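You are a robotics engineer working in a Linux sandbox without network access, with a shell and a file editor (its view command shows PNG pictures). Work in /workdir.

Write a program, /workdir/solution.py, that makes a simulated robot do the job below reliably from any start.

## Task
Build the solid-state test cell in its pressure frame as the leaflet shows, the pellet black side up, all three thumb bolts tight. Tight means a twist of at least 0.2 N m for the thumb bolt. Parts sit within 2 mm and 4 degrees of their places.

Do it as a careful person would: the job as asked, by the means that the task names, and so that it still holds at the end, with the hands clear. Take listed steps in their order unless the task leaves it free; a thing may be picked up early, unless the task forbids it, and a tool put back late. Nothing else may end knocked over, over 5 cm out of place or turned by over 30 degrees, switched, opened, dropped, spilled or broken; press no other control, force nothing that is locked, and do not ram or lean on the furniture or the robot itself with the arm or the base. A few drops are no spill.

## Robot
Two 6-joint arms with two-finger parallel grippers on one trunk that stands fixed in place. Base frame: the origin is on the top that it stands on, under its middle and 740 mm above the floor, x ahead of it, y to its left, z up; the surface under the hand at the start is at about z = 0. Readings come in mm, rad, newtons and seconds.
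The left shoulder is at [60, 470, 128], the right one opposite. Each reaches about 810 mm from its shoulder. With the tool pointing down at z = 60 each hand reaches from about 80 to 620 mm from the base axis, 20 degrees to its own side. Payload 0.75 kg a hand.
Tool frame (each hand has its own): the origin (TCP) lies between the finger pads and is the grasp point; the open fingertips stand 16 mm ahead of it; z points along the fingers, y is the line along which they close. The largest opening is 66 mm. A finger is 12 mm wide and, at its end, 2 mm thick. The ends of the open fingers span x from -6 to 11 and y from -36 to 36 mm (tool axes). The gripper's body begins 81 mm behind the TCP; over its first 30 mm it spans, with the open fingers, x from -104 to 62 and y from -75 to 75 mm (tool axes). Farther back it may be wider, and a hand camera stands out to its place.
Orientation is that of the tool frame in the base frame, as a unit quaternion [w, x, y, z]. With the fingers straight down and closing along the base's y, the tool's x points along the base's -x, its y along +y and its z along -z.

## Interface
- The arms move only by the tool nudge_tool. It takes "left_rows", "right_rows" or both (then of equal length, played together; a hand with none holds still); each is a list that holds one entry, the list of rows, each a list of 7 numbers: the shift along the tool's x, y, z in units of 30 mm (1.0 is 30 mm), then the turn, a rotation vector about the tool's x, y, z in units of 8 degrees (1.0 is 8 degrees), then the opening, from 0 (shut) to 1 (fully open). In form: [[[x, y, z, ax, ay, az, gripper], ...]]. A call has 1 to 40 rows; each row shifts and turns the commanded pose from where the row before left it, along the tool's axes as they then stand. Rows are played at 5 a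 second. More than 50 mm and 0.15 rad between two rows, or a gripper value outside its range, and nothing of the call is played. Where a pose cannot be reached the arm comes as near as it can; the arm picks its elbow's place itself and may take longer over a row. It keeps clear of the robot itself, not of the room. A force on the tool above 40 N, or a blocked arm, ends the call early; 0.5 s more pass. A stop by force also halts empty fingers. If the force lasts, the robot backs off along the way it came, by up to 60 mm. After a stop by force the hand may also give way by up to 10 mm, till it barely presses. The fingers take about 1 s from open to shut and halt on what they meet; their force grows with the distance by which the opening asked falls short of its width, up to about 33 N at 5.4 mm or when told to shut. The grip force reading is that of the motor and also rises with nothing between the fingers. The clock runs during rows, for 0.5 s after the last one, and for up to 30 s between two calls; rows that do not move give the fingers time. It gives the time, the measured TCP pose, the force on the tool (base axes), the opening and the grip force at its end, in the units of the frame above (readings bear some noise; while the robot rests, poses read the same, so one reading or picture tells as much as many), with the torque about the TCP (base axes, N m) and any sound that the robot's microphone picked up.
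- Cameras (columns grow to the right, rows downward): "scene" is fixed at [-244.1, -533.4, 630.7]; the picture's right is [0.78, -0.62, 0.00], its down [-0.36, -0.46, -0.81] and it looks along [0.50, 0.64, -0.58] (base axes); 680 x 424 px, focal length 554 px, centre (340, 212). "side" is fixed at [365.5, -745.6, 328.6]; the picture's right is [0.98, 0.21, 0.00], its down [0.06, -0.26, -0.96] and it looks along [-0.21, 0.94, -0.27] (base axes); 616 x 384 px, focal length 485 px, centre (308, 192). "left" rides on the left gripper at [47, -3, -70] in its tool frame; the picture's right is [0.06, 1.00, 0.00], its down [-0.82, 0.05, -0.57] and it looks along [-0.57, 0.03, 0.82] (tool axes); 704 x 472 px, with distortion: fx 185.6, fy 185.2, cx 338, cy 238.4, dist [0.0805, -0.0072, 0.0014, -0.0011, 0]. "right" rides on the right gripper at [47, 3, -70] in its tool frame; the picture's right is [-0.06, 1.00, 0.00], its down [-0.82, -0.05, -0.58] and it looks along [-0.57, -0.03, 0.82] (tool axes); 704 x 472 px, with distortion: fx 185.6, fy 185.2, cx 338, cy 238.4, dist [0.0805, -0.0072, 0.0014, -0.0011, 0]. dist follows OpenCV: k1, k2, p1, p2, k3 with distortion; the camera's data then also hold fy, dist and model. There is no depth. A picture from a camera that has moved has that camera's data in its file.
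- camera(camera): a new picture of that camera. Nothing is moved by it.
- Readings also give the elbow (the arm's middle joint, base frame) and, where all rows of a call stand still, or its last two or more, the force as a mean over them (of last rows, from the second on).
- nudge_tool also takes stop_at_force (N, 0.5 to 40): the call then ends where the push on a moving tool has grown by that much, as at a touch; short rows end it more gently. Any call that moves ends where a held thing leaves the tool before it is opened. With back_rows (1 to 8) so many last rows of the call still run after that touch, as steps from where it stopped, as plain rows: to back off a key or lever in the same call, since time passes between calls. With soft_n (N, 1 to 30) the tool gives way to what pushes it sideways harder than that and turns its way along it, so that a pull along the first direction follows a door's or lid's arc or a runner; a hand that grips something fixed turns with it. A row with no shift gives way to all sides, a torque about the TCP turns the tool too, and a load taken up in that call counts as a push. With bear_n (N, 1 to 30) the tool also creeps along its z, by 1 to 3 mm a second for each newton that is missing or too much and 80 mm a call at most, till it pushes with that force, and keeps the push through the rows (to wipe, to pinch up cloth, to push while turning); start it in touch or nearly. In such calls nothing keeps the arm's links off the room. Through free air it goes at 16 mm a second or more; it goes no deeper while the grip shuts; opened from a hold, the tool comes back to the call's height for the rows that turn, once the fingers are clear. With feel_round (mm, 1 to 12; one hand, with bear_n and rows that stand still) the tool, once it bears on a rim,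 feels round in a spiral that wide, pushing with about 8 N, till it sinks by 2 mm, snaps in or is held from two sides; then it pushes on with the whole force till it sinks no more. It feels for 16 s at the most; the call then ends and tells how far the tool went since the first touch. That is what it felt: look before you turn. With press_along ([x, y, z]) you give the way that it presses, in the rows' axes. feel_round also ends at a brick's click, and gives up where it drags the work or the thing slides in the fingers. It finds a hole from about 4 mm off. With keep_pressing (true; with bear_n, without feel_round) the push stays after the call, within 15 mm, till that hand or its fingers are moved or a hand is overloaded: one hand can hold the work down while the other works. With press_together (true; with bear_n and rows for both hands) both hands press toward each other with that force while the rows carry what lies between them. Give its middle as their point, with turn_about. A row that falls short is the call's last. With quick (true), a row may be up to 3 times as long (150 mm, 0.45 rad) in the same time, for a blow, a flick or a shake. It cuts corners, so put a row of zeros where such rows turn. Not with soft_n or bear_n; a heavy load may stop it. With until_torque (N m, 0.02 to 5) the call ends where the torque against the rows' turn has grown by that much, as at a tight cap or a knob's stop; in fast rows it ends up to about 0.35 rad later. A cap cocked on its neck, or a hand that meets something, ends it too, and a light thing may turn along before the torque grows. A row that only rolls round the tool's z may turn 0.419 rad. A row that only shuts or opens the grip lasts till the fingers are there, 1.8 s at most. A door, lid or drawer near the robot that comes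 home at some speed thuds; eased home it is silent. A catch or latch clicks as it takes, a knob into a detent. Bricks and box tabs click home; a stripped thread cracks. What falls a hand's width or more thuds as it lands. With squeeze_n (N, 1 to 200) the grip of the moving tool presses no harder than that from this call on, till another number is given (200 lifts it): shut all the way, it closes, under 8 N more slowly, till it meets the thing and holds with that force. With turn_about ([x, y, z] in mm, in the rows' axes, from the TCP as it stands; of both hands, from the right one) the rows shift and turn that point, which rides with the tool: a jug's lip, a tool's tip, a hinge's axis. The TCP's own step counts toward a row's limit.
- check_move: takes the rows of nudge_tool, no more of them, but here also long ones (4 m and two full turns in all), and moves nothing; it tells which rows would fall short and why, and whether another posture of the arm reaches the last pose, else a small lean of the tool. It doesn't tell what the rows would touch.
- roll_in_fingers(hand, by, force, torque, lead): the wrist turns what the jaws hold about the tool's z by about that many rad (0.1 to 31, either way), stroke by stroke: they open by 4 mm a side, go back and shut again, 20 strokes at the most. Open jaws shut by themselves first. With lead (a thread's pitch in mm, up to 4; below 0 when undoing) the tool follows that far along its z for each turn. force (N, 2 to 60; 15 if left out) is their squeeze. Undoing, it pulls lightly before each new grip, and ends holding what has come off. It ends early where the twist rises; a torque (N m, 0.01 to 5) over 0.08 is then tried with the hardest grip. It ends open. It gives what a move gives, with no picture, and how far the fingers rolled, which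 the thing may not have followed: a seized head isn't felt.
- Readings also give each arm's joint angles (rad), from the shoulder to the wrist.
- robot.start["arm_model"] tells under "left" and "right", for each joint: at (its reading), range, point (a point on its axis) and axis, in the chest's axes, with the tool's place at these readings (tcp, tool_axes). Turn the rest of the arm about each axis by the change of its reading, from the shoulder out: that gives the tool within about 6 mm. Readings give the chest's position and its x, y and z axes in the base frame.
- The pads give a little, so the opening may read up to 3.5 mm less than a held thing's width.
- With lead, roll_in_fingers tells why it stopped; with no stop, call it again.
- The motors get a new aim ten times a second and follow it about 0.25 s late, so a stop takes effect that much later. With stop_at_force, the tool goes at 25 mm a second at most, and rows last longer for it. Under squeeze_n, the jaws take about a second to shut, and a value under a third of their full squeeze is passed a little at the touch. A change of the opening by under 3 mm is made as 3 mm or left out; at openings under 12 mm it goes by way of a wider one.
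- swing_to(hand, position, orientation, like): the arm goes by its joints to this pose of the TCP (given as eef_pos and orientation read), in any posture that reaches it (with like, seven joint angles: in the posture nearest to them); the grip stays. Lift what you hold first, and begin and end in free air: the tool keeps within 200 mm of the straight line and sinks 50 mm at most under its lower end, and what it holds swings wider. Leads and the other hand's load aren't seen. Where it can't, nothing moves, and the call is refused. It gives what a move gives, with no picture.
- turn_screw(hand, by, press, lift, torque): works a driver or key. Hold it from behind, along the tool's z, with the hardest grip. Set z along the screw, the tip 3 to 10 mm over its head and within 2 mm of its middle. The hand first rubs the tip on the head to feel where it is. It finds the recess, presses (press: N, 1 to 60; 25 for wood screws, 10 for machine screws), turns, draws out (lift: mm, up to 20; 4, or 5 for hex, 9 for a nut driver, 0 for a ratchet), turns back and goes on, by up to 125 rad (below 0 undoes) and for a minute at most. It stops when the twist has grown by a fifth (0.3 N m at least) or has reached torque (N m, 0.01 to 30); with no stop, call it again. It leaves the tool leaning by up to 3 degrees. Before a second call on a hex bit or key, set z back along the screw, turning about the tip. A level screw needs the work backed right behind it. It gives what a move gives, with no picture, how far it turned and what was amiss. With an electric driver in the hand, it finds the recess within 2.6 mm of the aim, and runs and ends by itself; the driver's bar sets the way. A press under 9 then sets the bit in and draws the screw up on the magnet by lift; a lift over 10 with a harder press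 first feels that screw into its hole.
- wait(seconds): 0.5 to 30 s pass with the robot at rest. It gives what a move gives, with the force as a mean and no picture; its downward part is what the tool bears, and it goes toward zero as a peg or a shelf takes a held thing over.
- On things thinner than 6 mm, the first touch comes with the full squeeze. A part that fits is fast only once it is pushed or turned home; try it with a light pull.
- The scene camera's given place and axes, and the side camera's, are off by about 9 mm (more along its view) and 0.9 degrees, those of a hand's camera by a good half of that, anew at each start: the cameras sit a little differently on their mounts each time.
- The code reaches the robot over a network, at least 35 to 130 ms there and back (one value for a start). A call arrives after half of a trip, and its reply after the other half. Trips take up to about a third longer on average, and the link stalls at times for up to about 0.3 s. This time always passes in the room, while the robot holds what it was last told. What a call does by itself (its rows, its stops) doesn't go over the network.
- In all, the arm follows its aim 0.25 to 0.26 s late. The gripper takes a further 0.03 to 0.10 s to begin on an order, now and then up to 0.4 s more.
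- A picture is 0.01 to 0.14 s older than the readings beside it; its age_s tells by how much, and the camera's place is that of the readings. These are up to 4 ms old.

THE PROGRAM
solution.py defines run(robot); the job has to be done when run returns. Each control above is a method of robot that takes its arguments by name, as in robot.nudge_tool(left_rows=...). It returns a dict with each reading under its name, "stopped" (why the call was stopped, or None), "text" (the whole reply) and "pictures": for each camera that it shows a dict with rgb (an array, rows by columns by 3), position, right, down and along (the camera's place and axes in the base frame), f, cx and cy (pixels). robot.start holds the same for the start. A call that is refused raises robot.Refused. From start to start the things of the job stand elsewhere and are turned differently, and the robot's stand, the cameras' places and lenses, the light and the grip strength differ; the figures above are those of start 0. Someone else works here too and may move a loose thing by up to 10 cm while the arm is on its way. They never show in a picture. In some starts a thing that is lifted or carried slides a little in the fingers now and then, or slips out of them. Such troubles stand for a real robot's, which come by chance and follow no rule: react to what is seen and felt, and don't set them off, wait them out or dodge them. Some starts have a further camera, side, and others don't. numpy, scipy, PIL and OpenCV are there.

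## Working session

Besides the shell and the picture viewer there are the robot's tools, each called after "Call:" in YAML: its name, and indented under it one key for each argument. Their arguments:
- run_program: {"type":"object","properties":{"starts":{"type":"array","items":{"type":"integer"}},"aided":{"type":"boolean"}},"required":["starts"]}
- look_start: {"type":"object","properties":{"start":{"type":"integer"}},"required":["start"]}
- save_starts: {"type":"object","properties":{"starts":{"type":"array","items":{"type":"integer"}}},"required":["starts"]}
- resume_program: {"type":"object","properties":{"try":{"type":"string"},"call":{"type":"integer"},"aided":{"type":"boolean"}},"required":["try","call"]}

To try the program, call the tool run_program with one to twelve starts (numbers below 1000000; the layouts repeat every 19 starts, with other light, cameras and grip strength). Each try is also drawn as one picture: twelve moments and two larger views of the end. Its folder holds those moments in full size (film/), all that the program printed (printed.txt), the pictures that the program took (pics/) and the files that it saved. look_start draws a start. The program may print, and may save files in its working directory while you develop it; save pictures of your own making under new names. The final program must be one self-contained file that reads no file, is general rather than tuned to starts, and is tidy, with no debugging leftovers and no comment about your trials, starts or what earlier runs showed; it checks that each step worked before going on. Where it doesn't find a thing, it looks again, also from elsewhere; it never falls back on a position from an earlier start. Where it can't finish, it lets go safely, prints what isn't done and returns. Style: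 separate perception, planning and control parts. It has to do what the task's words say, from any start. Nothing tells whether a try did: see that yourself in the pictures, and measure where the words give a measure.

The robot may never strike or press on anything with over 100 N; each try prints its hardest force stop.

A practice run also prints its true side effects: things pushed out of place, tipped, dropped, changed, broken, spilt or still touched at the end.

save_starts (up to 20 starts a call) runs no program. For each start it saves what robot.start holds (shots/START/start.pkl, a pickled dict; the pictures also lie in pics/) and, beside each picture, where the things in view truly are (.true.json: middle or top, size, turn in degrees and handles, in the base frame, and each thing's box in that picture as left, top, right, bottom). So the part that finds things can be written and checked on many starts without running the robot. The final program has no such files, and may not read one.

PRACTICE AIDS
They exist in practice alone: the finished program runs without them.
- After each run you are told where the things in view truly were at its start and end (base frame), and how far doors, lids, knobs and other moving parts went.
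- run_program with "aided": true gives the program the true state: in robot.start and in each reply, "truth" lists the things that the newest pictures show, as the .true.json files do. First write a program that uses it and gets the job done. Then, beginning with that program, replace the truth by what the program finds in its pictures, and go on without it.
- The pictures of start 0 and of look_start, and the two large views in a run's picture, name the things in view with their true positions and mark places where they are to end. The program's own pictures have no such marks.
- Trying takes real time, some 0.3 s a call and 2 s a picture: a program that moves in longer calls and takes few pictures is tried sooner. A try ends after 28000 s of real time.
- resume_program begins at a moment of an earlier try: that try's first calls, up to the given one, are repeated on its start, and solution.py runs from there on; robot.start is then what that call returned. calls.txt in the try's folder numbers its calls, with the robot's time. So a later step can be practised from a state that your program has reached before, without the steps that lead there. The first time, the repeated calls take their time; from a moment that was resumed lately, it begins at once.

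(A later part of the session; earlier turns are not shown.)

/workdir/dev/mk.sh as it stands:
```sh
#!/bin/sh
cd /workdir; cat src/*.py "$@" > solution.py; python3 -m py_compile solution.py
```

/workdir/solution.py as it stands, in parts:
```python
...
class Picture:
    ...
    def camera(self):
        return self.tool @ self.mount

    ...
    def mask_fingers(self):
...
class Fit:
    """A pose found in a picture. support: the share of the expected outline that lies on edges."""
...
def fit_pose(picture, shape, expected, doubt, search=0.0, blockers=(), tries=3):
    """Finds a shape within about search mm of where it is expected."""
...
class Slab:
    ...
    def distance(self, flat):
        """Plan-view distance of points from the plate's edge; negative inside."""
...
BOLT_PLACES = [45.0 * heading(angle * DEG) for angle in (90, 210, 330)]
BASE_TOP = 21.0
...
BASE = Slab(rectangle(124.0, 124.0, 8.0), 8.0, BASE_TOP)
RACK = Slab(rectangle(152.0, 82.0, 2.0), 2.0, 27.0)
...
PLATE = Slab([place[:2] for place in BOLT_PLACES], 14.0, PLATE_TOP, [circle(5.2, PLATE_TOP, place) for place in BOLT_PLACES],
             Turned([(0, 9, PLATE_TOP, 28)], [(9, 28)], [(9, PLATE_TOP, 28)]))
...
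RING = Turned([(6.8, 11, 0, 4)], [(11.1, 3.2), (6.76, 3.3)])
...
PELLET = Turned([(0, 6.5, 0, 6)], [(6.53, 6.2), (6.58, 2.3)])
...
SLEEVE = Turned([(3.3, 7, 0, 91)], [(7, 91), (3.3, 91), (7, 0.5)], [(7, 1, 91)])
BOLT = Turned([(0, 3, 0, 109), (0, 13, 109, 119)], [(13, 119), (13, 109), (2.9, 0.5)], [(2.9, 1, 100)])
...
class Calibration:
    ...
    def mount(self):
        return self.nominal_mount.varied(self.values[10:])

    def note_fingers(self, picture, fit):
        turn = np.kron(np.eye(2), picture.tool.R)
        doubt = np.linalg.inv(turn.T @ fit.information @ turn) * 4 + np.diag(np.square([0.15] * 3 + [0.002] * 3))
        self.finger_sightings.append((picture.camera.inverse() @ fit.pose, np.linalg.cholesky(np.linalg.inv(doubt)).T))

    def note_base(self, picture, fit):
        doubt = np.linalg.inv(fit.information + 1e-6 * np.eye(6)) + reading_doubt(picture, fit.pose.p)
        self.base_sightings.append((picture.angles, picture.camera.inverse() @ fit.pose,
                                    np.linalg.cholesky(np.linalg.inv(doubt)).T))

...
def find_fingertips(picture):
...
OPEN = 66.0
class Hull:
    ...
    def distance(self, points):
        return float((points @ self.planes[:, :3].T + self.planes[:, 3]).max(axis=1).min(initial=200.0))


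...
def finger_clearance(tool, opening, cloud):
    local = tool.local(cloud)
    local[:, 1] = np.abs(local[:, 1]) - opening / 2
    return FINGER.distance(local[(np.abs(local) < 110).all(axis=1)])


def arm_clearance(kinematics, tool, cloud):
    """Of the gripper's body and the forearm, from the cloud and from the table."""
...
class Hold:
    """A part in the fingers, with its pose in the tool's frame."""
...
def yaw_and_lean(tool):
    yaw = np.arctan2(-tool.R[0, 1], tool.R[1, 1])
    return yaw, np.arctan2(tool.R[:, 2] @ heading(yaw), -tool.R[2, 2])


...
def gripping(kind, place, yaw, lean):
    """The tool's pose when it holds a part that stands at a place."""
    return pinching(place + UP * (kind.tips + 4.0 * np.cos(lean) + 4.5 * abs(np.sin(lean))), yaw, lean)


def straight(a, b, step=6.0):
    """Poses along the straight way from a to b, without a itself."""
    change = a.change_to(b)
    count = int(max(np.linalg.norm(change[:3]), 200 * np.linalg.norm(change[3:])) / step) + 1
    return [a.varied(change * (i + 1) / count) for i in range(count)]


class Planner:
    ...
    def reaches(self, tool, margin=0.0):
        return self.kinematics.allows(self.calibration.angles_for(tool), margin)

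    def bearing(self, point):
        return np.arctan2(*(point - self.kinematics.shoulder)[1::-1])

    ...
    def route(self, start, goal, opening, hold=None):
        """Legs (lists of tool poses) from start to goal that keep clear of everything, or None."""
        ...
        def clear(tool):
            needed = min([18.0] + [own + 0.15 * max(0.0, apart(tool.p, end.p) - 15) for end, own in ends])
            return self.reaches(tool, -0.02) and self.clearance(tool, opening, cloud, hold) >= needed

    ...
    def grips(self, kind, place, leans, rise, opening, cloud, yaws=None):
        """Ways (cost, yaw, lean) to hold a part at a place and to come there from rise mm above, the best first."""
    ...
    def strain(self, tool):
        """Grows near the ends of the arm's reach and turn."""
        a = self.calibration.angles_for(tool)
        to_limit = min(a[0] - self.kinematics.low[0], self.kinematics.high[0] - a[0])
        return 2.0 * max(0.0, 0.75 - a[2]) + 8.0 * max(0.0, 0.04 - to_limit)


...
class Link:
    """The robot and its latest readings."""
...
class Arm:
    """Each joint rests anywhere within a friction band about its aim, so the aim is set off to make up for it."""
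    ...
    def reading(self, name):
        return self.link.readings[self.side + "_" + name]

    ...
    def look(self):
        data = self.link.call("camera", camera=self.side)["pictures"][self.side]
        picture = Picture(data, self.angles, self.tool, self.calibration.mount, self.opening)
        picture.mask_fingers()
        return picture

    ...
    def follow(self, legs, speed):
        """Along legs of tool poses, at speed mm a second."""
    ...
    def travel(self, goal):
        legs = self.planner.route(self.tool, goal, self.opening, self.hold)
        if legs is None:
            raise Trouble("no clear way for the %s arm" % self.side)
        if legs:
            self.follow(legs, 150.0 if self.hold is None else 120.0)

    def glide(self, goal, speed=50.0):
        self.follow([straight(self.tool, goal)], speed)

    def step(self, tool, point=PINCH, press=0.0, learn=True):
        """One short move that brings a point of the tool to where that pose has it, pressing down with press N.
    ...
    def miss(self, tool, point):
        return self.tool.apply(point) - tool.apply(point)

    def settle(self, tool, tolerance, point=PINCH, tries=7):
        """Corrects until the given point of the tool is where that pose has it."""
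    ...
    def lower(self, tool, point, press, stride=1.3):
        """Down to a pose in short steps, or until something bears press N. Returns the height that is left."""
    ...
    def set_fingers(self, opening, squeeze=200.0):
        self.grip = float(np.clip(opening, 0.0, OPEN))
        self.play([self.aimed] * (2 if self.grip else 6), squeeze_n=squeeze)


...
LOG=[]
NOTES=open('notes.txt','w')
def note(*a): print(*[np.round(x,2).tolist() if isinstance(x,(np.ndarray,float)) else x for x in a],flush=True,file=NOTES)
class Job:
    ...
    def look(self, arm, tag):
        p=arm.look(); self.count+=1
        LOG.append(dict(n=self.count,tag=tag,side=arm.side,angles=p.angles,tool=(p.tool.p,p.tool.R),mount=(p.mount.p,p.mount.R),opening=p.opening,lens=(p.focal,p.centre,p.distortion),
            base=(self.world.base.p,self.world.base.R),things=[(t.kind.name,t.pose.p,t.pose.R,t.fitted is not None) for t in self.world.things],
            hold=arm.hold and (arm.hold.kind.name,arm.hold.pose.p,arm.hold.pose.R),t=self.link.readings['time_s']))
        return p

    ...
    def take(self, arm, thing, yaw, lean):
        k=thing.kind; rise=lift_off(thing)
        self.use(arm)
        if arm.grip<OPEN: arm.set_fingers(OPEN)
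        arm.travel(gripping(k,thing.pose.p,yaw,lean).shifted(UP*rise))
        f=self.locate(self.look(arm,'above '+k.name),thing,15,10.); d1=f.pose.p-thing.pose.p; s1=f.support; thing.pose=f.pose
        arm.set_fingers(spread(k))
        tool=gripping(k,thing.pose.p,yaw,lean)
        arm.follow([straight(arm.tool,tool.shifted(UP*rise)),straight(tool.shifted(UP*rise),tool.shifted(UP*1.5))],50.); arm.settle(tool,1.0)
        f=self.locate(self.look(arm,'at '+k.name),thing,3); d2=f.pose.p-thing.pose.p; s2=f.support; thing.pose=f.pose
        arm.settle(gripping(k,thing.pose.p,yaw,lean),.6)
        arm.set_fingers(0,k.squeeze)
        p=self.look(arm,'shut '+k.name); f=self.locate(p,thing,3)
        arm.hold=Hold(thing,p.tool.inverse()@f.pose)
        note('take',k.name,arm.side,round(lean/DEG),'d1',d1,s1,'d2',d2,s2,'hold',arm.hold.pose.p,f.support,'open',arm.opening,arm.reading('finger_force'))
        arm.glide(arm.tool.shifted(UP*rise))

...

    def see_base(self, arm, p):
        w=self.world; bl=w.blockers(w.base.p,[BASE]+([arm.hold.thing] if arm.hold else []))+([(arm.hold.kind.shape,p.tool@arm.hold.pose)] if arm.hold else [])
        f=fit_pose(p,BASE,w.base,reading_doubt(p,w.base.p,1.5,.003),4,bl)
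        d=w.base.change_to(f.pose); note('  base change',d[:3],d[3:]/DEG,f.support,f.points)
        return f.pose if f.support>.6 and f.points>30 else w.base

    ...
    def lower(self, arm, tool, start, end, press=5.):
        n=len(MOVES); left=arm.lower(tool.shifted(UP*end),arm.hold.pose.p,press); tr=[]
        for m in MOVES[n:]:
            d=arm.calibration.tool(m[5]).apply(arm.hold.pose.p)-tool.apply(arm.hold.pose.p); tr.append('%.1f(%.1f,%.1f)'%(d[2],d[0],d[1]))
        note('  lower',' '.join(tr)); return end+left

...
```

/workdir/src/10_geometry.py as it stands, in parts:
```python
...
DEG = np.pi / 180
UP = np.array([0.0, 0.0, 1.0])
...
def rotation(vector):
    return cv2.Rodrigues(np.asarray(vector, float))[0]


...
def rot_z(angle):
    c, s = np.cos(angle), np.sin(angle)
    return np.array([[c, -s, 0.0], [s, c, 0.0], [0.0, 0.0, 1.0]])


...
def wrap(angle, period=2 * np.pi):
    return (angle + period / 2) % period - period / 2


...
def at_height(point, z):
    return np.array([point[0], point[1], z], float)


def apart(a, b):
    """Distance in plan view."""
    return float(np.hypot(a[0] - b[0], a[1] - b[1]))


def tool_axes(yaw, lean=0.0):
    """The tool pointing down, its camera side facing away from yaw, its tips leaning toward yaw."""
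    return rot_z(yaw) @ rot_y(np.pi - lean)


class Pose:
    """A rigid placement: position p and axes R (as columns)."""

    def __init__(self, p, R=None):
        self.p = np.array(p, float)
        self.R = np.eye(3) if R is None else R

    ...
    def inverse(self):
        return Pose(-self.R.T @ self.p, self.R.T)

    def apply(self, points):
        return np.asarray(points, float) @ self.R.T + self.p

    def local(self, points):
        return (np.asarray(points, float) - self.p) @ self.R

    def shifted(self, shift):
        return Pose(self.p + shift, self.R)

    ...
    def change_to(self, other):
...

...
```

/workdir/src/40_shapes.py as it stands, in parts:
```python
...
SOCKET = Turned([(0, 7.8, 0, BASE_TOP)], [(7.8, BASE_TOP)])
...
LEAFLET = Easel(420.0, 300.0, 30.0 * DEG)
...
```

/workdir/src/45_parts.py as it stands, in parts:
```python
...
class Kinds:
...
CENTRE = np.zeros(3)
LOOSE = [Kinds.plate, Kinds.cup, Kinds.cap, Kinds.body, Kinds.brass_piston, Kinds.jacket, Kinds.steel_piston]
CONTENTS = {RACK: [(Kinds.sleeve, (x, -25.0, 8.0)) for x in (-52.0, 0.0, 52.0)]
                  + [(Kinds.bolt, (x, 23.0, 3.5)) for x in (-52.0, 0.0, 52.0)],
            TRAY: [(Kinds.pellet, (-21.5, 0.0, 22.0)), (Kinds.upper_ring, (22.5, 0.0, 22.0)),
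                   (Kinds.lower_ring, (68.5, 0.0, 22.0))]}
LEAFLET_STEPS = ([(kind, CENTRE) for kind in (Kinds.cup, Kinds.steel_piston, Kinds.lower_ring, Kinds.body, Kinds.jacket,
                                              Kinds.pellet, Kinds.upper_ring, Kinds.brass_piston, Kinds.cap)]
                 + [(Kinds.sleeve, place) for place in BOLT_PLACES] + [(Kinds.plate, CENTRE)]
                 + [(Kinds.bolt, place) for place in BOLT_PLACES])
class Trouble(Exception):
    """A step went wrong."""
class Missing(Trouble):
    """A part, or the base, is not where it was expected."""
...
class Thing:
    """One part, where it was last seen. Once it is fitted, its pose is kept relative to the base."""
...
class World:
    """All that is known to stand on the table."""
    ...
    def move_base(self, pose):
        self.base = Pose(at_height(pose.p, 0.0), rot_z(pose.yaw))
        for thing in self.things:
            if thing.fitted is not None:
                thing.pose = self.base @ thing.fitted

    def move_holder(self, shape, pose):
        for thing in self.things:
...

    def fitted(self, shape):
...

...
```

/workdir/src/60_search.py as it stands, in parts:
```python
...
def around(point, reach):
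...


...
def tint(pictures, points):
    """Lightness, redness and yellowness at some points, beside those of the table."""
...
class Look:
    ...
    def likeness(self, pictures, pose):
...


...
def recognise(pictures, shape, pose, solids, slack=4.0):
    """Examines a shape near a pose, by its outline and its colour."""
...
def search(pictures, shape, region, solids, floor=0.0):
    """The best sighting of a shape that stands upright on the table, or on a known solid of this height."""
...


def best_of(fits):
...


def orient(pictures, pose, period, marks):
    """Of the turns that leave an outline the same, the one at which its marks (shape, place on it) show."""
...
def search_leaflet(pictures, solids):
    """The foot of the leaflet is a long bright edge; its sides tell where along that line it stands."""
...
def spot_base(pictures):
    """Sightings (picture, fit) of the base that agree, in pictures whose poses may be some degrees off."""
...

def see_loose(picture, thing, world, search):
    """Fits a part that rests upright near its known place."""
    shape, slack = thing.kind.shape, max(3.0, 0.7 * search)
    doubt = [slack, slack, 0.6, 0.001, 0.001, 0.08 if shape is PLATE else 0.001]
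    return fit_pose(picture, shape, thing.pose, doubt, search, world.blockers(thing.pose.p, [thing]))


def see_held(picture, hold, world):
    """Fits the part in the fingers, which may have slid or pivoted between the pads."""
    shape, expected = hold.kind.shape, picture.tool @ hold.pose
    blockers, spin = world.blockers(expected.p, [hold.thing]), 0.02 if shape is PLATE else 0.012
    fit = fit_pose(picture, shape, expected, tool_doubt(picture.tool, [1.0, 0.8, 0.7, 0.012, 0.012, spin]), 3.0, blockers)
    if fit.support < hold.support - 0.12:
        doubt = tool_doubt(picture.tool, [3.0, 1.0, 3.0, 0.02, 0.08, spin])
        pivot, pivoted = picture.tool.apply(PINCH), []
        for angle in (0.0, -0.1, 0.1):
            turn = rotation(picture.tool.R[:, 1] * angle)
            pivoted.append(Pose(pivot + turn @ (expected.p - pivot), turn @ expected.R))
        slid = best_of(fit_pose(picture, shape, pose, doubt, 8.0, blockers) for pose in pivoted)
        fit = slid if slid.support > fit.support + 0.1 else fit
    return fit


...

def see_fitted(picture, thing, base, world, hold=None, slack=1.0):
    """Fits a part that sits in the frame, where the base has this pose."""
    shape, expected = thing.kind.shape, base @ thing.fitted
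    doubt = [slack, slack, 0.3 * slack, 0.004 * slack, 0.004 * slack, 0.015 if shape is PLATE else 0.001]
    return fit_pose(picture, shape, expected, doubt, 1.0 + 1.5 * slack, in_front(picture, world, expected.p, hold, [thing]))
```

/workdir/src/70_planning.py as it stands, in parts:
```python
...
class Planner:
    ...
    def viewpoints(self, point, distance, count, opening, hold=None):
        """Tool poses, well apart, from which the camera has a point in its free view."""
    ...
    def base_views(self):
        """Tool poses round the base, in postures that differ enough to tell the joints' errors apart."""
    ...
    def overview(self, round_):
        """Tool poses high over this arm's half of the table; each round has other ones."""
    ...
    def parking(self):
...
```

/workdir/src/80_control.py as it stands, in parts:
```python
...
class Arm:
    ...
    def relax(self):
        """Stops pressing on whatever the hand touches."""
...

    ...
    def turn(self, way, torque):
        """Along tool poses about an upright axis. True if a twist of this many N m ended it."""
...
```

```bash
cd /workdir && cat > src/75_transfers.py <<'E'


@dataclass
class Transfer:
    """One arm takes a part with one yaw and sets it down at a place with another, at the same lean."""

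    cost: float
    arm: object
    thing: Thing
    lean: float
    take_yaw: float
    put_yaw: float
    place: Pose


LEANS = np.array([0, 4, -4, 8, -8, 12, -12, 16, -16, 20, -20, 25, 30, 35, 40, 45, 50, 55, 60, 64, 68, 72, 76]) * DEG
HOVER = 18.0


def fitting_leans(kind):
    """The leans with which the fingers can put a part into the frame."""
    most = {PELLET: 8, RING: 12, PLATE: 25, SLEEVE: 50, BOLT: 50}.get(kind.shape, 25)
    return LEANS[np.abs(LEANS) < (most + 0.5) * DEG]


def spread(kind):
    """The opening with which the fingers go round a part."""
    return min(kind.width + 16.0, OPEN)


def lift_off(kind):
    """How far the hand rises to get its fingers off a part, or the part out of its holder."""
    return max(kind.shape.height - kind.tips + 14.0, 35.0)


def carrying(tool, hold, place):
    """The pose nearest to the tool's own with which the held part stands upright at a place."""
    part = tool @ hold.pose
    axes = rotation(np.cross(part.R[:, 2], UP)) @ tool.R
    if hold.kind is Kinds.plate and place.p[2] > BASE_TOP:
        axes = rot_z(wrap(place.yaw - part.yaw, 120 * DEG)) @ axes
    return Pose(place.p - axes @ hold.pose.p, axes)


def plan_transfer(arms, world, thing, place, leans):
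    """The best way to carry a part to a place in the frame or on the table, or None."""
    kind, best, in_frame = thing.kind, None, place.p[2] > 1.0
    rise = max(kind.entry - kind.seat + HOVER if in_frame else HOVER, kind.shape.height - kind.tips + 10.0)
    around_part = world.cloud([thing] + [t for t in world.things if t.fitted and apart(t.pose.p, thing.pose.p) < 5])
    around_place = world.cloud([thing] + [t for t in world.things if t.fitted and apart(t.pose.p, place.p) < 5])
    at = at_height(place.p, kind.release if in_frame else 0.0)
    for lean in leans:
        if best is not None and best.cost < 6.0 * abs(lean):
            break
        for arm in arms:
            takes = arm.planner.grips(kind, thing.pose.p, [lean], lift_off(kind), spread(kind), around_part)
            for take_cost, take_yaw, _ in takes if kind is Kinds.plate else takes[:1]:
                yaws = None
                if kind is Kinds.plate and in_frame:
                    yaws = take_yaw + place.yaw - thing.pose.yaw + np.array([0, 120, 240]) * DEG
                for put_cost, put_yaw, _ in arm.planner.grips(kind, at, [lean], rise, spread(kind), around_place, yaws)[:1]:
                    if best is None or take_cost + put_cost < best.cost:
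                        best = Transfer(take_cost + put_cost, arm, thing, lean, take_yaw, put_yaw, place)
    return best


def plan_fetch(arms, world, thing, place):
    """A way to carry a part to a free spot on the table from which it can go on to its place, or None."""
    kind, cloud = thing.kind, world.cloud([thing])
    if kind is Kinds.bolt or not any(arm.planner.grips(kind, thing.pose.p, LEANS, 35.0, spread(kind), cloud) for arm in arms):
        return None
    spots = [np.array([x, y, 0.0]) for x in range(130, 425, 25) for y in range(-400, 401, 25)]
    spots = [spot for spot in spots if np.linalg.norm(cloud[:, :2] - spot[:2], axis=1).min() > kind.shape.radius + 35
             and apart(spot, thing.pose.p) > 30]
    for spot in sorted(spots, key=lambda spot: apart(spot, thing.pose.p) + 0.3 * apart(spot, place.p)):
        before, thing.pose = thing.pose, Pose(spot, thing.pose.R)
        onward = plan_transfer(arms, world, thing, place, fitting_leans(kind)[:7])
        thing.pose = before
        fetch = onward and plan_transfer(arms, world, thing, Pose(spot), LEANS)
        if fetch:
            return fetch
    return None


HUB = np.array([0.0, 0.0, 12.0])            # the point of the tool that lies on a turned bolt's axis
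BOLT_TIGHT = 9.5                            # height of a tight bolt's tip


@dataclass
class Strokes:
    """An arm turns a bolt's head from the first yaw down to the last, again and again."""

    arm: object
    bolt: Thing
    lean: float
    first: float
    last: float

    def tool(self, yaw):
        axes = tool_axes(yaw, self.lean)
        height = BOLT_TIGHT + Kinds.bolt.tips + 4.0 * np.cos(self.lean) + 4.5 * np.sin(self.lean)
        return Pose(at_height(self.bolt.pose.p, height) - axes @ HUB, axes)

    def arc(self, start, end):
        return [self.tool(yaw) for yaw in np.linspace(start, end, int(abs(end - start) / 0.125) + 2)[1:]]


def plan_strokes(arms, world, bolt):
    """The widest strokes, with the least lean, that an arm has room for; or None."""
    cloud, twists = world.cloud([bolt]), np.arange(-160, 161, 10) * DEG
    for lean in np.array([0, 8, 15, 20, 25, 30, 35]) * DEG:
        found = []
        for arm in arms:
            planner, probe = arm.planner, Strokes(arm, bolt, lean, 0.0, 0.0)
            yaws = planner.bearing(bolt.pose.p) + twists
            room = [planner.reaches(tool, 0.02) and planner.reaches(tool.shifted(UP * 25), 0.02)
                    and arm_clearance(arm.kinematics, tool, cloud) > 12 and finger_clearance(tool, 38.0, cloud) > 1.5
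                    for tool in map(probe.tool, yaws)]
            for count in range(10, 20 if lean == 0 else 15):
                for i in range(len(yaws) - count + 1):
                    if all(room[i:i + count]):
                        middle = yaws[i:i + count].mean()
                        cost = 10 * planner.strain(probe.tool(middle)) + 0.3 * abs(middle - yaws.mean()) - count
                        found.append((cost, Strokes(arm, bolt, lean, yaws[i + count - 1], yaws[i])))
        if found:
            return min(found, key=lambda option: option[0])[1]
    return None
E
cat > src/85_scout.py <<'E'


# =====================================================================
# Control: looking for things
# =====================================================================

SURE = 0.5          # a search has found its thing from this support on


def make_room(arms, working=None):
    """Parks every arm but the working one."""
    for arm in arms:
        if arm is not working and np.linalg.norm(arm.tool.p - arm.planner.parking.p) > 60:
            arm.travel(arm.planner.parking)


class Scout:
    """Moves the hand cameras about, and keeps the world and the arms' calibrations up to date."""

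    def __init__(self, arms, world):
        self.arms, self.world, self.taken = arms, world, []

    def visit(self, arm, tools):
        make_room(self.arms, arm)
        if arm.hold is None and arm.grip < OPEN:
            arm.set_fingers(OPEN)
        pictures = []
        for tool in tools:
            if arm.planner.route(arm.tool, tool, arm.opening, arm.hold) is not None:
                arm.travel(tool)
                pictures.append(arm.look())
        return pictures

    def survey(self):
        """Finds everything on the table, and the arms' errors."""
        for arm in self.arms:
            self.see_fingers(arm)
        for round_ in range(3):
            for arm in self.arms:
                self.taken += [(arm.calibration, picture) for picture in self.visit(arm, arm.planner.overview(round_))]
            self.take_stock()
            if len(self.world.things) == len(LEAFLET_STEPS) and LEAFLET in self.world.fixtures:
                break
        if self.world.base is None or RACK not in self.world.fixtures:
            raise Trouble("the frame's base or the rack can't be found")
        for arm in reversed(self.arms):
            self.taken += [(arm.calibration, picture) for picture in self.visit(arm, arm.planner.base_views())]
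        self.calibrate(8.0, 3.0)
        for thing in self.world.things:
            self.confirm(self.pictures, thing)

    @property
    def pictures(self):
        return [picture for _, picture in self.taken]

    def see_fingers(self, arm):
        for opening in (40.0, OPEN):
            arm.set_fingers(opening)
            picture = arm.look()
            fit = find_fingertips(picture)
            if fit.support > 0.6:
                arm.calibration.note_fingers(picture, fit)
        calibrate([arm.calibration], Pose(CENTRE))

    def calibrate(self, *searches):
        """Sights the base anew in all pictures, ever more narrowly, and fits the arms' errors to that."""
        for reach in searches:
            for arm in self.arms:
                arm.calibration.base_sightings = []
            blockers = self.world.blockers(self.world.base.p, [BASE])
            for calibration, picture in self.taken:
                fit = fit_pose(picture, BASE, self.world.base, [0.6 * reach] * 3 + [0.015 + 0.0015 * reach] * 3, reach, blockers)
                if fit.support > 0.7 and fit.support * fit.points > 60:
                    calibration.note_base(picture, fit)
            self.solve()

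    def solve(self):
        self.world.move_base(calibrate([arm.calibration for arm in self.arms], self.world.base))
        for calibration, picture in self.taken:
            picture.tool, picture.mount = calibration.tool(picture.angles), calibration.mount
            picture.mask_fingers()

    def take_stock(self):
        world, pictures = self.world, self.pictures
        if world.base is None:
            for picture, fit in spot_base(pictures):
                self.taken[pictures.index(picture)][0].note_base(picture, fit)
                world.move_base(fit.pose)
            if world.base is None:
                return
            self.solve()
        self.calibrate(35.0, 15.0, 5.0)
        world.move_base(orient(pictures, world.base, 90 * DEG, [(SOCKET, place) for place in BOLT_PLACES]))
        for holder, contents in CONTENTS.items():
            fit = Fit(None) if holder in world.fixtures else search(pictures, holder, TABLE, world.solids())
            if fit.support > SURE:
                pose = orient(pictures, fit.pose, 180 * DEG, [(kind.shape, place) for kind, place in contents])
                world.fixtures[holder] = pose
                world.things += [Thing(kind, pose @ Pose(place), holder) for kind, place in contents]
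        fit = search_leaflet(pictures, world.solids([LEAFLET]))
        if fit.support > SURE:
            world.fixtures[LEAFLET] = fit.pose
        for kind in LOOSE:
            if not any(thing.kind is kind for thing in world.things):
                fit = search(pictures, kind.shape, TABLE, world.solids())
                if fit.support > SURE:
                    world.things.append(Thing(kind, fit.pose))

    def confirm(self, pictures, thing):
        fit = recognise(pictures, thing.kind.shape, thing.pose, self.world.solids([thing]))
        if fit.support > SURE:
            thing.pose = fit.pose
        return fit.support > SURE

    def look_round(self, point, distance, count):
        """Pictures of the place round a point, by the arm that has the better views."""
        arms = [arm for arm in self.arms if arm.hold is not None] or self.arms
        views = [(arm, arm.planner.viewpoints(point, distance, count, OPEN, arm.hold)) for arm in arms]
        arm, tools = max(views, key=lambda view: len(view[1]) - apart(view[0].tool.p, point) / 1000)
        return self.visit(arm, tools)

    def search_rounds(self, point):
        """Ever more pictures and wider regions round a point."""
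        pictures = self.look_round(at_height(point, 20.0), 230.0, 3)
        yield pictures, around(point, 150.0)
        for round_ in range(2):
            for arm in self.arms:
                pictures = pictures + self.visit(arm, arm.planner.overview(round_))
            yield pictures, TABLE

    def find_base(self):
        world = self.world
        for pictures, region in self.search_rounds(world.base.p):
            fit = search(pictures, BASE, region, world.solids([BASE] + [thing for thing in world.things if thing.fitted]))
            if fit.support > SURE:
                world.move_base(Pose(fit.pose.p, rot_z(world.base.yaw + wrap(fit.pose.yaw - world.base.yaw, 90 * DEG))))
                return
        raise Trouble("the base can't be found again")

    def find(self, thing):
        """Looks for a part that was moved or has fallen."""
        for pictures, region in self.search_rounds(thing.pose.p):
            if thing.holder is not None:
                self.follow_holder(pictures, thing.holder, region)
            if self.confirm(pictures, thing) or self.find_upright(pictures, thing, region):
                return
        raise Trouble("the %s can't be found standing upright" % thing.kind.name)

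    def follow_holder(self, pictures, holder, region):
        world, before = self.world, self.world.fixtures[holder]
        fit = search(pictures, holder, region, world.solids([holder] + [t for t in world.things if t.holder is holder]))
        if fit.support > SURE and apart(fit.pose.p, before.p) > 5.0:
            world.move_holder(holder, Pose(fit.pose.p, rot_z(before.yaw + wrap(fit.pose.yaw - before.yaw, 180 * DEG))))

    def find_upright(self, pictures, thing, region):
        solids = self.world.solids([thing])
        floors = {0.0} | {float(round(pose.p[2] + shape.height)) for shape, pose in solids if isinstance(shape, Slab)
                          or apart(pose.p, self.world.base.p) < 5}
        fit = best_of(search(pictures, thing.kind.shape, region, solids, floor) for floor in floors)
        if fit.support > SURE:
            thing.pose, thing.holder = fit.pose, None
        return fit.support > SURE
E
cat > src/90_job.py <<'E'


# =====================================================================
# Control: handling the parts
# =====================================================================

SEEKING = [(0.0, 0.0), (0.0, 0.0), (0.8, 0.0), (-0.8, 0.0), (0.0, 0.8), (0.0, -0.8), (0.0, 0.0)]


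class Fitter:
    """Takes parts and puts them down, watching each move with the hand's camera."""

    def __init__(self, scout):
        self.scout, self.arms, self.world = scout, scout.arms, scout.world

    def sight(self, arm, thing, reach):
        picture = arm.look()
        fit = see_loose(picture, thing, self.world, reach)
        if fit.support < 0.4 or (reach > 5 and LOOKS[thing.kind.shape].likeness([picture], fit.pose) < 0.15):
            raise Missing(thing)
        thing.pose = fit.pose
        return fit

    def take(self, transfer):
        arm, thing, kind = transfer.arm, transfer.thing, transfer.thing.kind

        def grip(height=0.0):
            return gripping(kind, thing.pose.p + UP * height, transfer.take_yaw, transfer.lean)

        self.scout.visit(arm, [])
        arm.travel(grip(lift_off(kind)))
        self.sight(arm, thing, 15.0 if thing.holder is None else 8.0)
        arm.set_fingers(spread(kind))
        arm.follow([straight(arm.tool, grip(lift_off(kind))), straight(grip(lift_off(kind)), grip(2.0))], 50.0)
        arm.settle(grip(0.5), 1.0)
        self.sight(arm, thing, 3.0)
        arm.settle(grip(), 0.6)
        arm.set_fingers(0.0, kind.squeeze)
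        support = self.sight(arm, thing, 3.0).support
        arm.hold = Hold(thing, arm.tool.inverse() @ thing.pose, support, arm.tool)
        if not arm.gripped:
            arm.hold = None
            raise Missing(thing)
        arm.rise(lift_off(kind))

    def watch_hold(self, arm):
        """A picture, in which the held part is measured anew."""
        if not arm.gripped:
            raise Trouble("the %s has left the fingers" % arm.hold.kind.name)
        picture = arm.look()
        fit = see_held(picture, arm.hold, self.world)
        if fit.support > 0.45:
            arm.hold.pose = picture.tool.inverse() @ fit.pose
        return picture

    def watch_frame(self, picture, hold=None):
        """The base as this picture has it."""
        base = see_base(picture, self.world, hold)
        if base is not None:
            self.world.move_base(base)
        return base or self.world.base

    def aim_point(self, picture, hold, spot):
        """Where in this picture the held part has to enter the frame."""
        kind, base = hold.kind, self.watch_frame(picture, hold)
        for mate in self.world.fitted(kind.mate):
            fit = see_fitted(picture, mate, base, self.world, hold, 0.6)
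            if fit.support > 0.55 and fit.points > 20:
                mate.fitted = settled(base.inverse() @ fit.pose, mate.fitted.p[2])
            spot = mate.fitted.apply(spot)
        return base @ Pose(at_height(spot, kind.entry))

    def insert(self, transfer, spot):
        arm, kind, hold = transfer.arm, transfer.thing.kind, transfer.arm.hold
        over = self.world.base @ Pose(at_height(spot, kind.entry + HOVER))
        arm.travel(gripping(kind, over.p, transfer.put_yaw, transfer.lean))
        arm.settle(carrying(arm.tool, hold, over), 1.2, hold.pose.p, 3)
        picture = self.watch_hold(arm)
        for offset in SEEKING:
            entry = self.aim_point(picture, hold, spot)
            self.feed(arm, carrying(arm.tool, hold, entry.shifted(np.r_[offset, 0.0])), kind.entry - kind.release)
            picture = self.watch_hold(arm)
            if (picture.tool @ hold.pose).p[2] - entry.p[2] + kind.entry < kind.engaged:
                break
        else:
            raise Trouble("the %s won't go in" % kind.name)
        self.let_go(arm)
        transfer.thing.fitted = Pose(at_height(self.world.base.local(entry.p), kind.seat))
        self.world.move_base(self.world.base)
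        self.check_seat(arm, transfer.thing, spot)

    def feed(self, arm, tool, depth):
        """From just above a pose down by depth, or until the held part meets something."""
        point, press = arm.hold.pose.p, min(5.0, arm.hold.kind.squeeze / 2 + 1.0)
        arm.glide(tool.shifted(UP * 3.0), 30.0)
        arm.settle(tool.shifted(UP * 2.0), 0.4, point)
        if depth > 14.0:
            mouth = 8.0 if depth < 40.0 else 18.0
            if arm.lower(tool.shifted(-UP * mouth), point, press) > 2.0:
                return
            if depth > 40.0:
                arm.glide(tool.shifted(-UP * (depth - 10.0)), 30.0)
            if arm.lower(tool.shifted(-UP * (depth - 4.0)), point, press, 2.5) > 2.0:
                return
        arm.lower(tool.shifted(-UP * (depth + 2.5)), point, press)

    def let_go(self, arm):
        thing, kind = arm.hold.thing, arm.hold.kind
        arm.relax()
        thing.pose, thing.holder = settled(arm.tool @ arm.hold.pose), None
        arm.set_fingers(kind.width + (4.0 if kind is Kinds.pellet else 10.0))
        arm.hold = None
        arm.rise(lift_off(kind))
        arm.set_fingers(OPEN)

    def check_seat(self, arm, thing, spot):
        if self.seated(arm.look(), thing, spot):
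            return
        if not any(self.seated(picture, thing, spot) for picture in self.scout.look_round(thing.pose.p, 170.0, 2)):
            thing.fitted = None
            raise Missing(thing)

    def seated(self, picture, thing, spot):
        base = self.watch_frame(picture)
        if thing.kind is Kinds.pellet:
            return True
        fit = see_fitted(picture, thing, base, self.world, slack=2.0)
        found = base.inverse() @ fit.pose
        if fit.support < 0.45 or apart(found.p, spot) > 2.8 or found.tilt > 4 * DEG:
            return False
        thing.fitted = settled(found, thing.kind.seat)
        return True

    def set_down(self, arm, place, yaw, lean, depth=0.0):
        """Puts the held part down outside the frame, where it sinks by depth into a holder."""
        hold, entry = arm.hold, place.shifted(UP * depth)
        arm.travel(gripping(hold.kind, entry.p + UP * HOVER, yaw, lean))
        self.watch_hold(arm)
        self.feed(arm, carrying(arm.tool, hold, entry), depth)
        self.let_go(arm)
        hold.thing.pose = settled(hold.thing.pose, place.p[2])

    def put_back(self, arm):
        thing, holder = arm.hold.thing, arm.hold.thing.holder
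        over_frame = BASE.distance(self.world.base.local((arm.tool @ arm.hold.pose).p)[None, :2])[0] < 0
        arm.rise(max(thing.kind.entry + HOVER - (arm.tool @ arm.hold.pose).p[2], 5.0) if over_frame else 15.0)
        depth = max(RACK.height - thing.pose.p[2], 0.0) if holder is RACK else 0.0
        self.set_down(arm, thing.pose, *yaw_and_lean(arm.hold.taken_at), depth)
        thing.holder = holder


class Turner:
    """Runs a bolt down stroke by stroke, then tightens it."""

    SNUG, TIGHT = 0.12, 0.36        # N m; the reading holds some friction beside the bolt's 0.2

    def __init__(self, fitter, strokes):
        self.fitter, self.world = fitter, fitter.world
        self.strokes, self.arm, self.bolt = strokes, strokes.arm, strokes.bolt

    def tighten(self):
        arm, strokes = self.arm, self.strokes
        self.fitter.scout.visit(arm, [])
        arm.travel(strokes.tool(strokes.first).shifted(UP * 25))
        self.watch()
        arm.set_fingers(38.0)
        arm.glide(strokes.tool(strokes.first).shifted(UP * 1.5))
        for count in range(int(60.0 / (strokes.first - strokes.last))):
            self.take_hold(10.0, watch=count % 4 == 0)
            snug = arm.turn(strokes.arc(strokes.first, strokes.last), self.SNUG)
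            self.go_back()
            if snug and self.torque_up():
                break
        else:
            raise Trouble("a thumb bolt turns but doesn't get tight")
        arm.set_fingers(44.0)
        arm.rise(25.0)
        arm.set_fingers(OPEN)
        if self.watch() > BOLT_TIGHT + 2.5:
            raise Trouble("a thumb bolt is tight before it is down")

    def watch(self):
        """Measures the bolt's head anew; returns the height of its tip."""
        picture = self.arm.look()
        base = self.fitter.watch_frame(picture)
        fit = fit_pose(picture, BOLT, self.bolt.pose, [1.0, 1.0, 2.5, 0.002, 0.002, 0.001], 4.0,
                       self.world.blockers(self.bolt.pose.p, [self.bolt]))
        if fit.support > 0.5:
            self.bolt.pose = fit.pose
            self.bolt.fitted = Pose(at_height(self.bolt.fitted.p, base.local(fit.pose.p)[2]))
        return self.bolt.fitted.p[2]

    def take_hold(self, squeeze, watch):
        arm, strokes = self.arm, self.strokes
        if watch:
            self.watch()
        arm.settle(strokes.tool(strokes.first), 0.8, HUB, 4)
        arm.set_fingers(0.0, squeeze)
        if not -4.0 < arm.opening - Kinds.bolt.width < 1.5:
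            raise Trouble("the fingers have missed a thumb bolt's head")

    def go_back(self):
        arm, strokes = self.arm, self.strokes
        arm.set_fingers(36.0)
        if strokes.lean:
            yaw = strokes.first + wrap(yaw_and_lean(arm.tool)[0] - strokes.first)
            arm.follow([strokes.arc(yaw, strokes.first)], 170.0)
        else:
            arm.step(strokes.tool(strokes.first), HUB, learn=False)

    def torque_up(self):
        """Turns on in short steps with a hard grip. True once the twist is high enough."""
        arm, strokes, yaw, twist = self.arm, self.strokes, self.strokes.first, 0.0
        self.take_hold(25.0, watch=True)
        while twist < self.TIGHT and yaw > strokes.first - 0.9:
            yaw -= 0.02 if twist > 0.15 else 0.04
            arm.step(strokes.tool(yaw), HUB, learn=False)
            twist = arm.reading("moment")[2]
        arm.relax()
        if twist < self.TIGHT:
            self.go_back()
        return twist >= self.TIGHT


# =====================================================================
# The job
# =====================================================================

class Job:
    TRIES = 7

    def __init__(self, robot):
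        self.world, link = World(), Link(robot)
        self.arms = [Arm(link, side, self.world) for side in ("left", "right")]
        self.scout = Scout(self.arms, self.world)
        self.fitter = Fitter(self.scout)
        self.to_fit, self.to_tighten = list(LEAFLET_STEPS), len(BOLT_PLACES)

    def build(self):
        self.scout.survey()
        self.put_far_places_first()
        while self.to_fit:
            self.persist(self.fit, *self.to_fit[0])
            print("fitted:", self.to_fit.pop(0)[0].name)
        for bolt in self.world.fitted(BOLT):
            self.persist(self.tighten, bolt)
            self.to_tighten -= 1
            print("tight: thumb bolt")
        make_room(self.arms)

    def put_far_places_first(self):
        """The places farthest from the rack get the first choice of sleeves and bolts."""
        rack, kinds = self.world.base.local(self.world.fixtures[RACK].p), [kind for kind, _ in self.to_fit]
        self.to_fit.sort(key=lambda step: (kinds.index(step[0]), -apart(step[1], rack)))

    def persist(self, step, *arguments):
        """Repeats a step, setting things right in between, until it tells that it is done."""
        trouble = None
        for _ in range(self.TRIES):
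            try:
                if trouble is not None:
                    trouble, last = None, trouble
                    self.recover(last)
                if step(*arguments):
                    return
            except Trouble as new:
                trouble = new
                print("trouble:", trouble)
        raise trouble or Trouble("a step doesn't come to an end")

    def fit(self, kind, spot):
        """Fits a part, or first brings it to where it is easier to take. True once it is fitted."""
        world, place = self.world, self.world.base @ Pose(at_height(spot, kind.seat))
        things = [thing for thing in world.things if thing.kind is kind and thing.fitted is None]
        if not things:
            raise Trouble("no %s was found" % kind.name)
        plans = [plan_transfer(self.arms, world, thing, place, fitting_leans(kind)) for thing in things]
        transfer = min(filter(None, plans), key=lambda plan: plan.cost, default=None)
        if transfer is None:
            fetch = plan_fetch(self.arms, world, things[0], place)
            if fetch is not None:
                self.fitter.take(fetch)
                self.fitter.set_down(fetch.arm, fetch.place, fetch.put_yaw, fetch.lean)
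                return False
            transfer = plan_transfer(self.arms, world, things[0], place, LEANS[LEANS < 46 * DEG])
        if transfer is None:
            raise Trouble("no arm can bring the %s to its place" % kind.name)
        self.fitter.take(transfer)
        self.fitter.insert(transfer, spot)
        return True

    def tighten(self, bolt):
        strokes = plan_strokes(self.arms, self.world, bolt)
        if strokes is None:
            raise Trouble("no arm has room to turn a thumb bolt")
        Turner(self.fitter, strokes).tighten()
        return True

    def recover(self, trouble):
        lost = self.free_hands()
        if isinstance(trouble, Missing):
            lost = trouble.what
        if lost is BASE:
            self.scout.find_base()
        elif lost is not None:
            self.scout.find(lost)

    def free_hands(self):
        """Puts back what the hands hold and lifts them clear. Returns a part that has slipped out, if any."""
        lost = None
        for arm in self.arms:
            arm.relax()
            if arm.gripped:
                self.fitter.put_back(arm)
            elif arm.hold is not None:
                lost = arm.hold.thing
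                lost.pose, arm.hold = settled(arm.tool @ arm.hold.pose, lost.pose.p[2]), None
            if arm.tool.p[2] < 190.0:
                arm.set_fingers(min(arm.opening + 10.0, OPEN))
                arm.rise(35.0)
        return lost

    def give_up(self, trouble):
        try:
            self.free_hands()
            make_room(self.arms)
        except Trouble as further:
            print("trouble:", further)
        undone = ["fit the " + kind.name for kind, _ in self.to_fit] + ["tighten a thumb bolt"] * self.to_tighten
        print("Stopped because %s. Not done: %s." % (trouble, ", ".join(undone) or "clear the hands"))


def run(robot):
    job = Job(robot)
    try:
        job.build()
    except Trouble as trouble:
        job.give_up(trouble)
E
python3 - <<'E'
s=open('/workdir/src/10_geometry.py').read()
s+='''

def settled(pose, z=None):
    """The same pose standing upright, at another height if one is given."""
    return Pose(at_height(pose.p, pose.p[2] if z is None else z), rot_z(pose.yaw))
'''
open('/workdir/src/10_geometry.py','w').write(s)
s=open('/workdir/src/45_parts.py').read()
s=s.replace("self.base = Pose(at_height(pose.p, 0.0), rot_z(pose.yaw))","self.base = settled(pose, 0.0)")
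open('/workdir/src/45_parts.py','w').write(s)
E
cat > dev/trace.py <<'E'


import pickle,sys,traceback
LOG,MOVES=[],[]; NOTES=open('notes.txt','w'); JOB=[]
def fmt(x): return np.round(x,2).tolist() if isinstance(x,(np.ndarray,float)) else x
def note(*a): print('%4d'%JOB[0].arms[0].link.readings['time_s'],*map(fmt,a),flush=True,file=NOTES)
def hook(owner,name,after=None,before=None):
    f=owner[name] if isinstance(owner,dict) else getattr(owner,name)
    def g(*a,**k):
        b=before and before(*a,**k); r=f(*a,**k)
        if after: after(r,b,*a,**k)
        return r
    owner.__setitem__(name,g) if isinstance(owner,dict) else setattr(owner,name,g)
def logged_look(p,_,arm):
    w=JOB[0].world; fr=sys._getframe(2); tag=fr.f_code.co_name+'<'+fr.f_back.f_code.co_name
    LOG.append(dict(n=len(LOG)+1,tag=tag,side=arm.side,angles=p.angles,tool=(p.tool.p,p.tool.R),mount=(p.mount.p,p.mount.R),opening=p.opening,lens=(p.focal,p.centre,p.distortion),
        base=w.base and (w.base.p,w.base.R),things=[(t.kind.name,t.pose.p,t.pose.R,t.fitted is not None) for t in w.things],fixtures=[(v.p,v.R) for v in w.fixtures.values()],
        hold=arm.hold and (arm.hold.kind.name,arm.hold.pose.p,arm.hold.pose.R),t=arm.link.readings['time_s'],step=JOB[0].to_fit[0][0].name if JOB[0].to_fit else 'tighten'))
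G=globals(); N=lambda:'#%d'%len(LOG)
hook(Arm,'look',logged_look)
for n in('swing','play'): hook(Arm,n,lambda r,b,arm,aim,n=n,**k:MOVES.append((n,arm.side,b[0],arm.aimed,b[1],arm.angles,arm.link.readings['time_s'],arm.hold and arm.hold.kind.name,arm.bias.copy(),arm.reading('moment'),arm.reading('force'),arm.calibration.values.copy())),lambda arm,*a,**k:(arm.aimed,arm.angles))
hook(Arm,'check',None,lambda arm,r:r['stopped'] and note('STOP',r['stopped'][:170]))
hook(Link,'call',lambda r,b,link,name,**k:[note('SOUND',l) for l in r['text'].split('\n') if 'sound' in l.lower() or 'hear' in l.lower()])
hook(Scout,'take_stock',lambda r,b,s:note('stock',len(s.world.things),len(s.world.fixtures),[len(a.calibration.base_sightings) for a in s.arms]))
hook(Scout,'survey',lambda r,b,s:note('survey',s.world.base.p,s.world.base.yaw/DEG,[len(a.calibration.base_sightings) for a in s.arms],[fmt(a.calibration.values[:6]/DEG) for a in s.arms]))
hook(Scout,'find',lambda r,b,s,t:note('found',t.kind.name,t.pose.p,'from',b),lambda s,t:t.pose.p)
hook(G,'search',lambda r,b,p,shape,*a,**k:note('  search',round(shape.radius),shape.height,r.support,r.pose and r.pose.p))
hook(G,'see_loose',lambda r,b,p,t,w,s:note('  loose',N(),r.pose.p-t.pose.p,r.support,r.points,tint([p],r.pose.apply(LOOKS[t.kind.shape].probe)) if s>5 else ''))
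hook(G,'see_held',lambda r,b,p,h,w:note('  held',N(),p.tool.R.T@(p.tool@h.pose).change_to(r.pose)[:3],p.tool.R.T@(p.tool@h.pose).change_to(r.pose)[3:]/DEG,r.support,r.points,'z',r.pose.p[2]))
hook(G,'see_base',lambda r,b,p,w,*a:note('  base',N(),r and np.r_[w.base.change_to(r.pose if hasattr(r,'pose') else r)[:3],wrap(r.yaw-w.base.yaw)/DEG]))
hook(G,'see_fitted',lambda r,b,p,t,base,*a,**k:note('  fitted',t.kind.name,base.local(r.pose.p),r.pose.tilt/DEG,r.support,r.points))
hook(Fitter,'take',lambda r,b,f,t:note('  hold',t.arm.hold.pose.p,t.arm.opening,t.arm.reading('finger_force')),lambda f,t:note('TAKE',t.thing.kind.name,t.arm.side,round(t.lean/DEG),t.thing.pose.p,'to',t.place.p))
def fed(r,b,f,arm,tool,depth):
    pt=arm.hold.pose.p; D=[arm.calibration.tool(m[5]).apply(pt)-tool.apply(pt) for m in MOVES[b:] if m[0]=='swing']
    note('  feed',round(depth,1),' '.join('%.1f(%.1f,%.1f)'%(d[2],d[0],d[1]) for d in D))
hook(Fitter,'feed',fed,lambda *a:len(MOVES))
hook(Turner,'tighten',None,lambda t:note('TIGHTEN',t.arm.side,t.strokes.lean/DEG,(t.strokes.first-t.strokes.last)/DEG))
hook(Turner,'watch',lambda r,b,t:note('  bolt',N(),r))
hook(Arm,'turn',lambda r,b,arm,way,tq:note('  turn',r,round(wrap(yaw_and_lean(arm.tool)[0]-yaw_and_lean(way[-1])[0])/DEG),arm.reading('moment'),arm.miss(way[-1],HUB),arm.opening))
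hook(Turner,'torque_up',lambda r,b,t:note('  torque',r,' '.join('%.1f:%.2f'%(wrap(yaw_and_lean(t.arm.calibration.tool(m[5]))[0]-t.strokes.first)/DEG,m[9][2]) for m in MOVES[b:] if m[0]=='swing')),lambda t:len(MOVES))
hook(Job,'recover',None,lambda j,t:note('RECOVER',t))
hook(Job,'give_up',None,lambda j,t:note('GIVE UP',t))
hook(Job,'__init__',lambda r,b,j,robot:JOB.append(j))
def print(*a,_p=print,**k):
    if 'file' in k or not str(a[0]).startswith(('fitted','tight')): _p(*a,**k)
_run=run
def run(robot):
    try: _run(robot); note('END')
    finally: pickle.dump((LOG,MOVES),open('log.pkl','wb'))
E
sh dev/mk.sh dev/trace.py; python3 -m pyflakes solution.py 2>&1 | head
```

```text
python3.13: No module named pyflakes
```

```bash
cd /workdir; ls; wc -l src/*.py; cat dev/mk.sh; ls runs | tail -20
```

```text
__pycache__
dev
pics
runs
shots
solution.py
src
start0
tmp
  103 src/10_geometry.py
   79 src/20_kinematics.py
  162 src/30_picture.py
  199 src/40_shapes.py
  107 src/45_parts.py
   83 src/50_calibration.py
  252 src/60_search.py
  211 src/70_planning.py
  127 src/75_transfers.py
  207 src/80_control.py
  162 src/85_scout.py
  338 src/90_job.py
 2030 total
#!/bin/sh
cd /workdir; cat src/*.py "$@" > solution.py; python3 -m py_compile solution.py
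013_start5
013_start7
014_start5
015_start5
016_start5
017_start5
018_start5
019_start3
019_start5
019_start7
020_start2
020_start3
020_start5
020_start7
021_start0
021_start1
021_start12
021_start16
021_start18
021_start8
```

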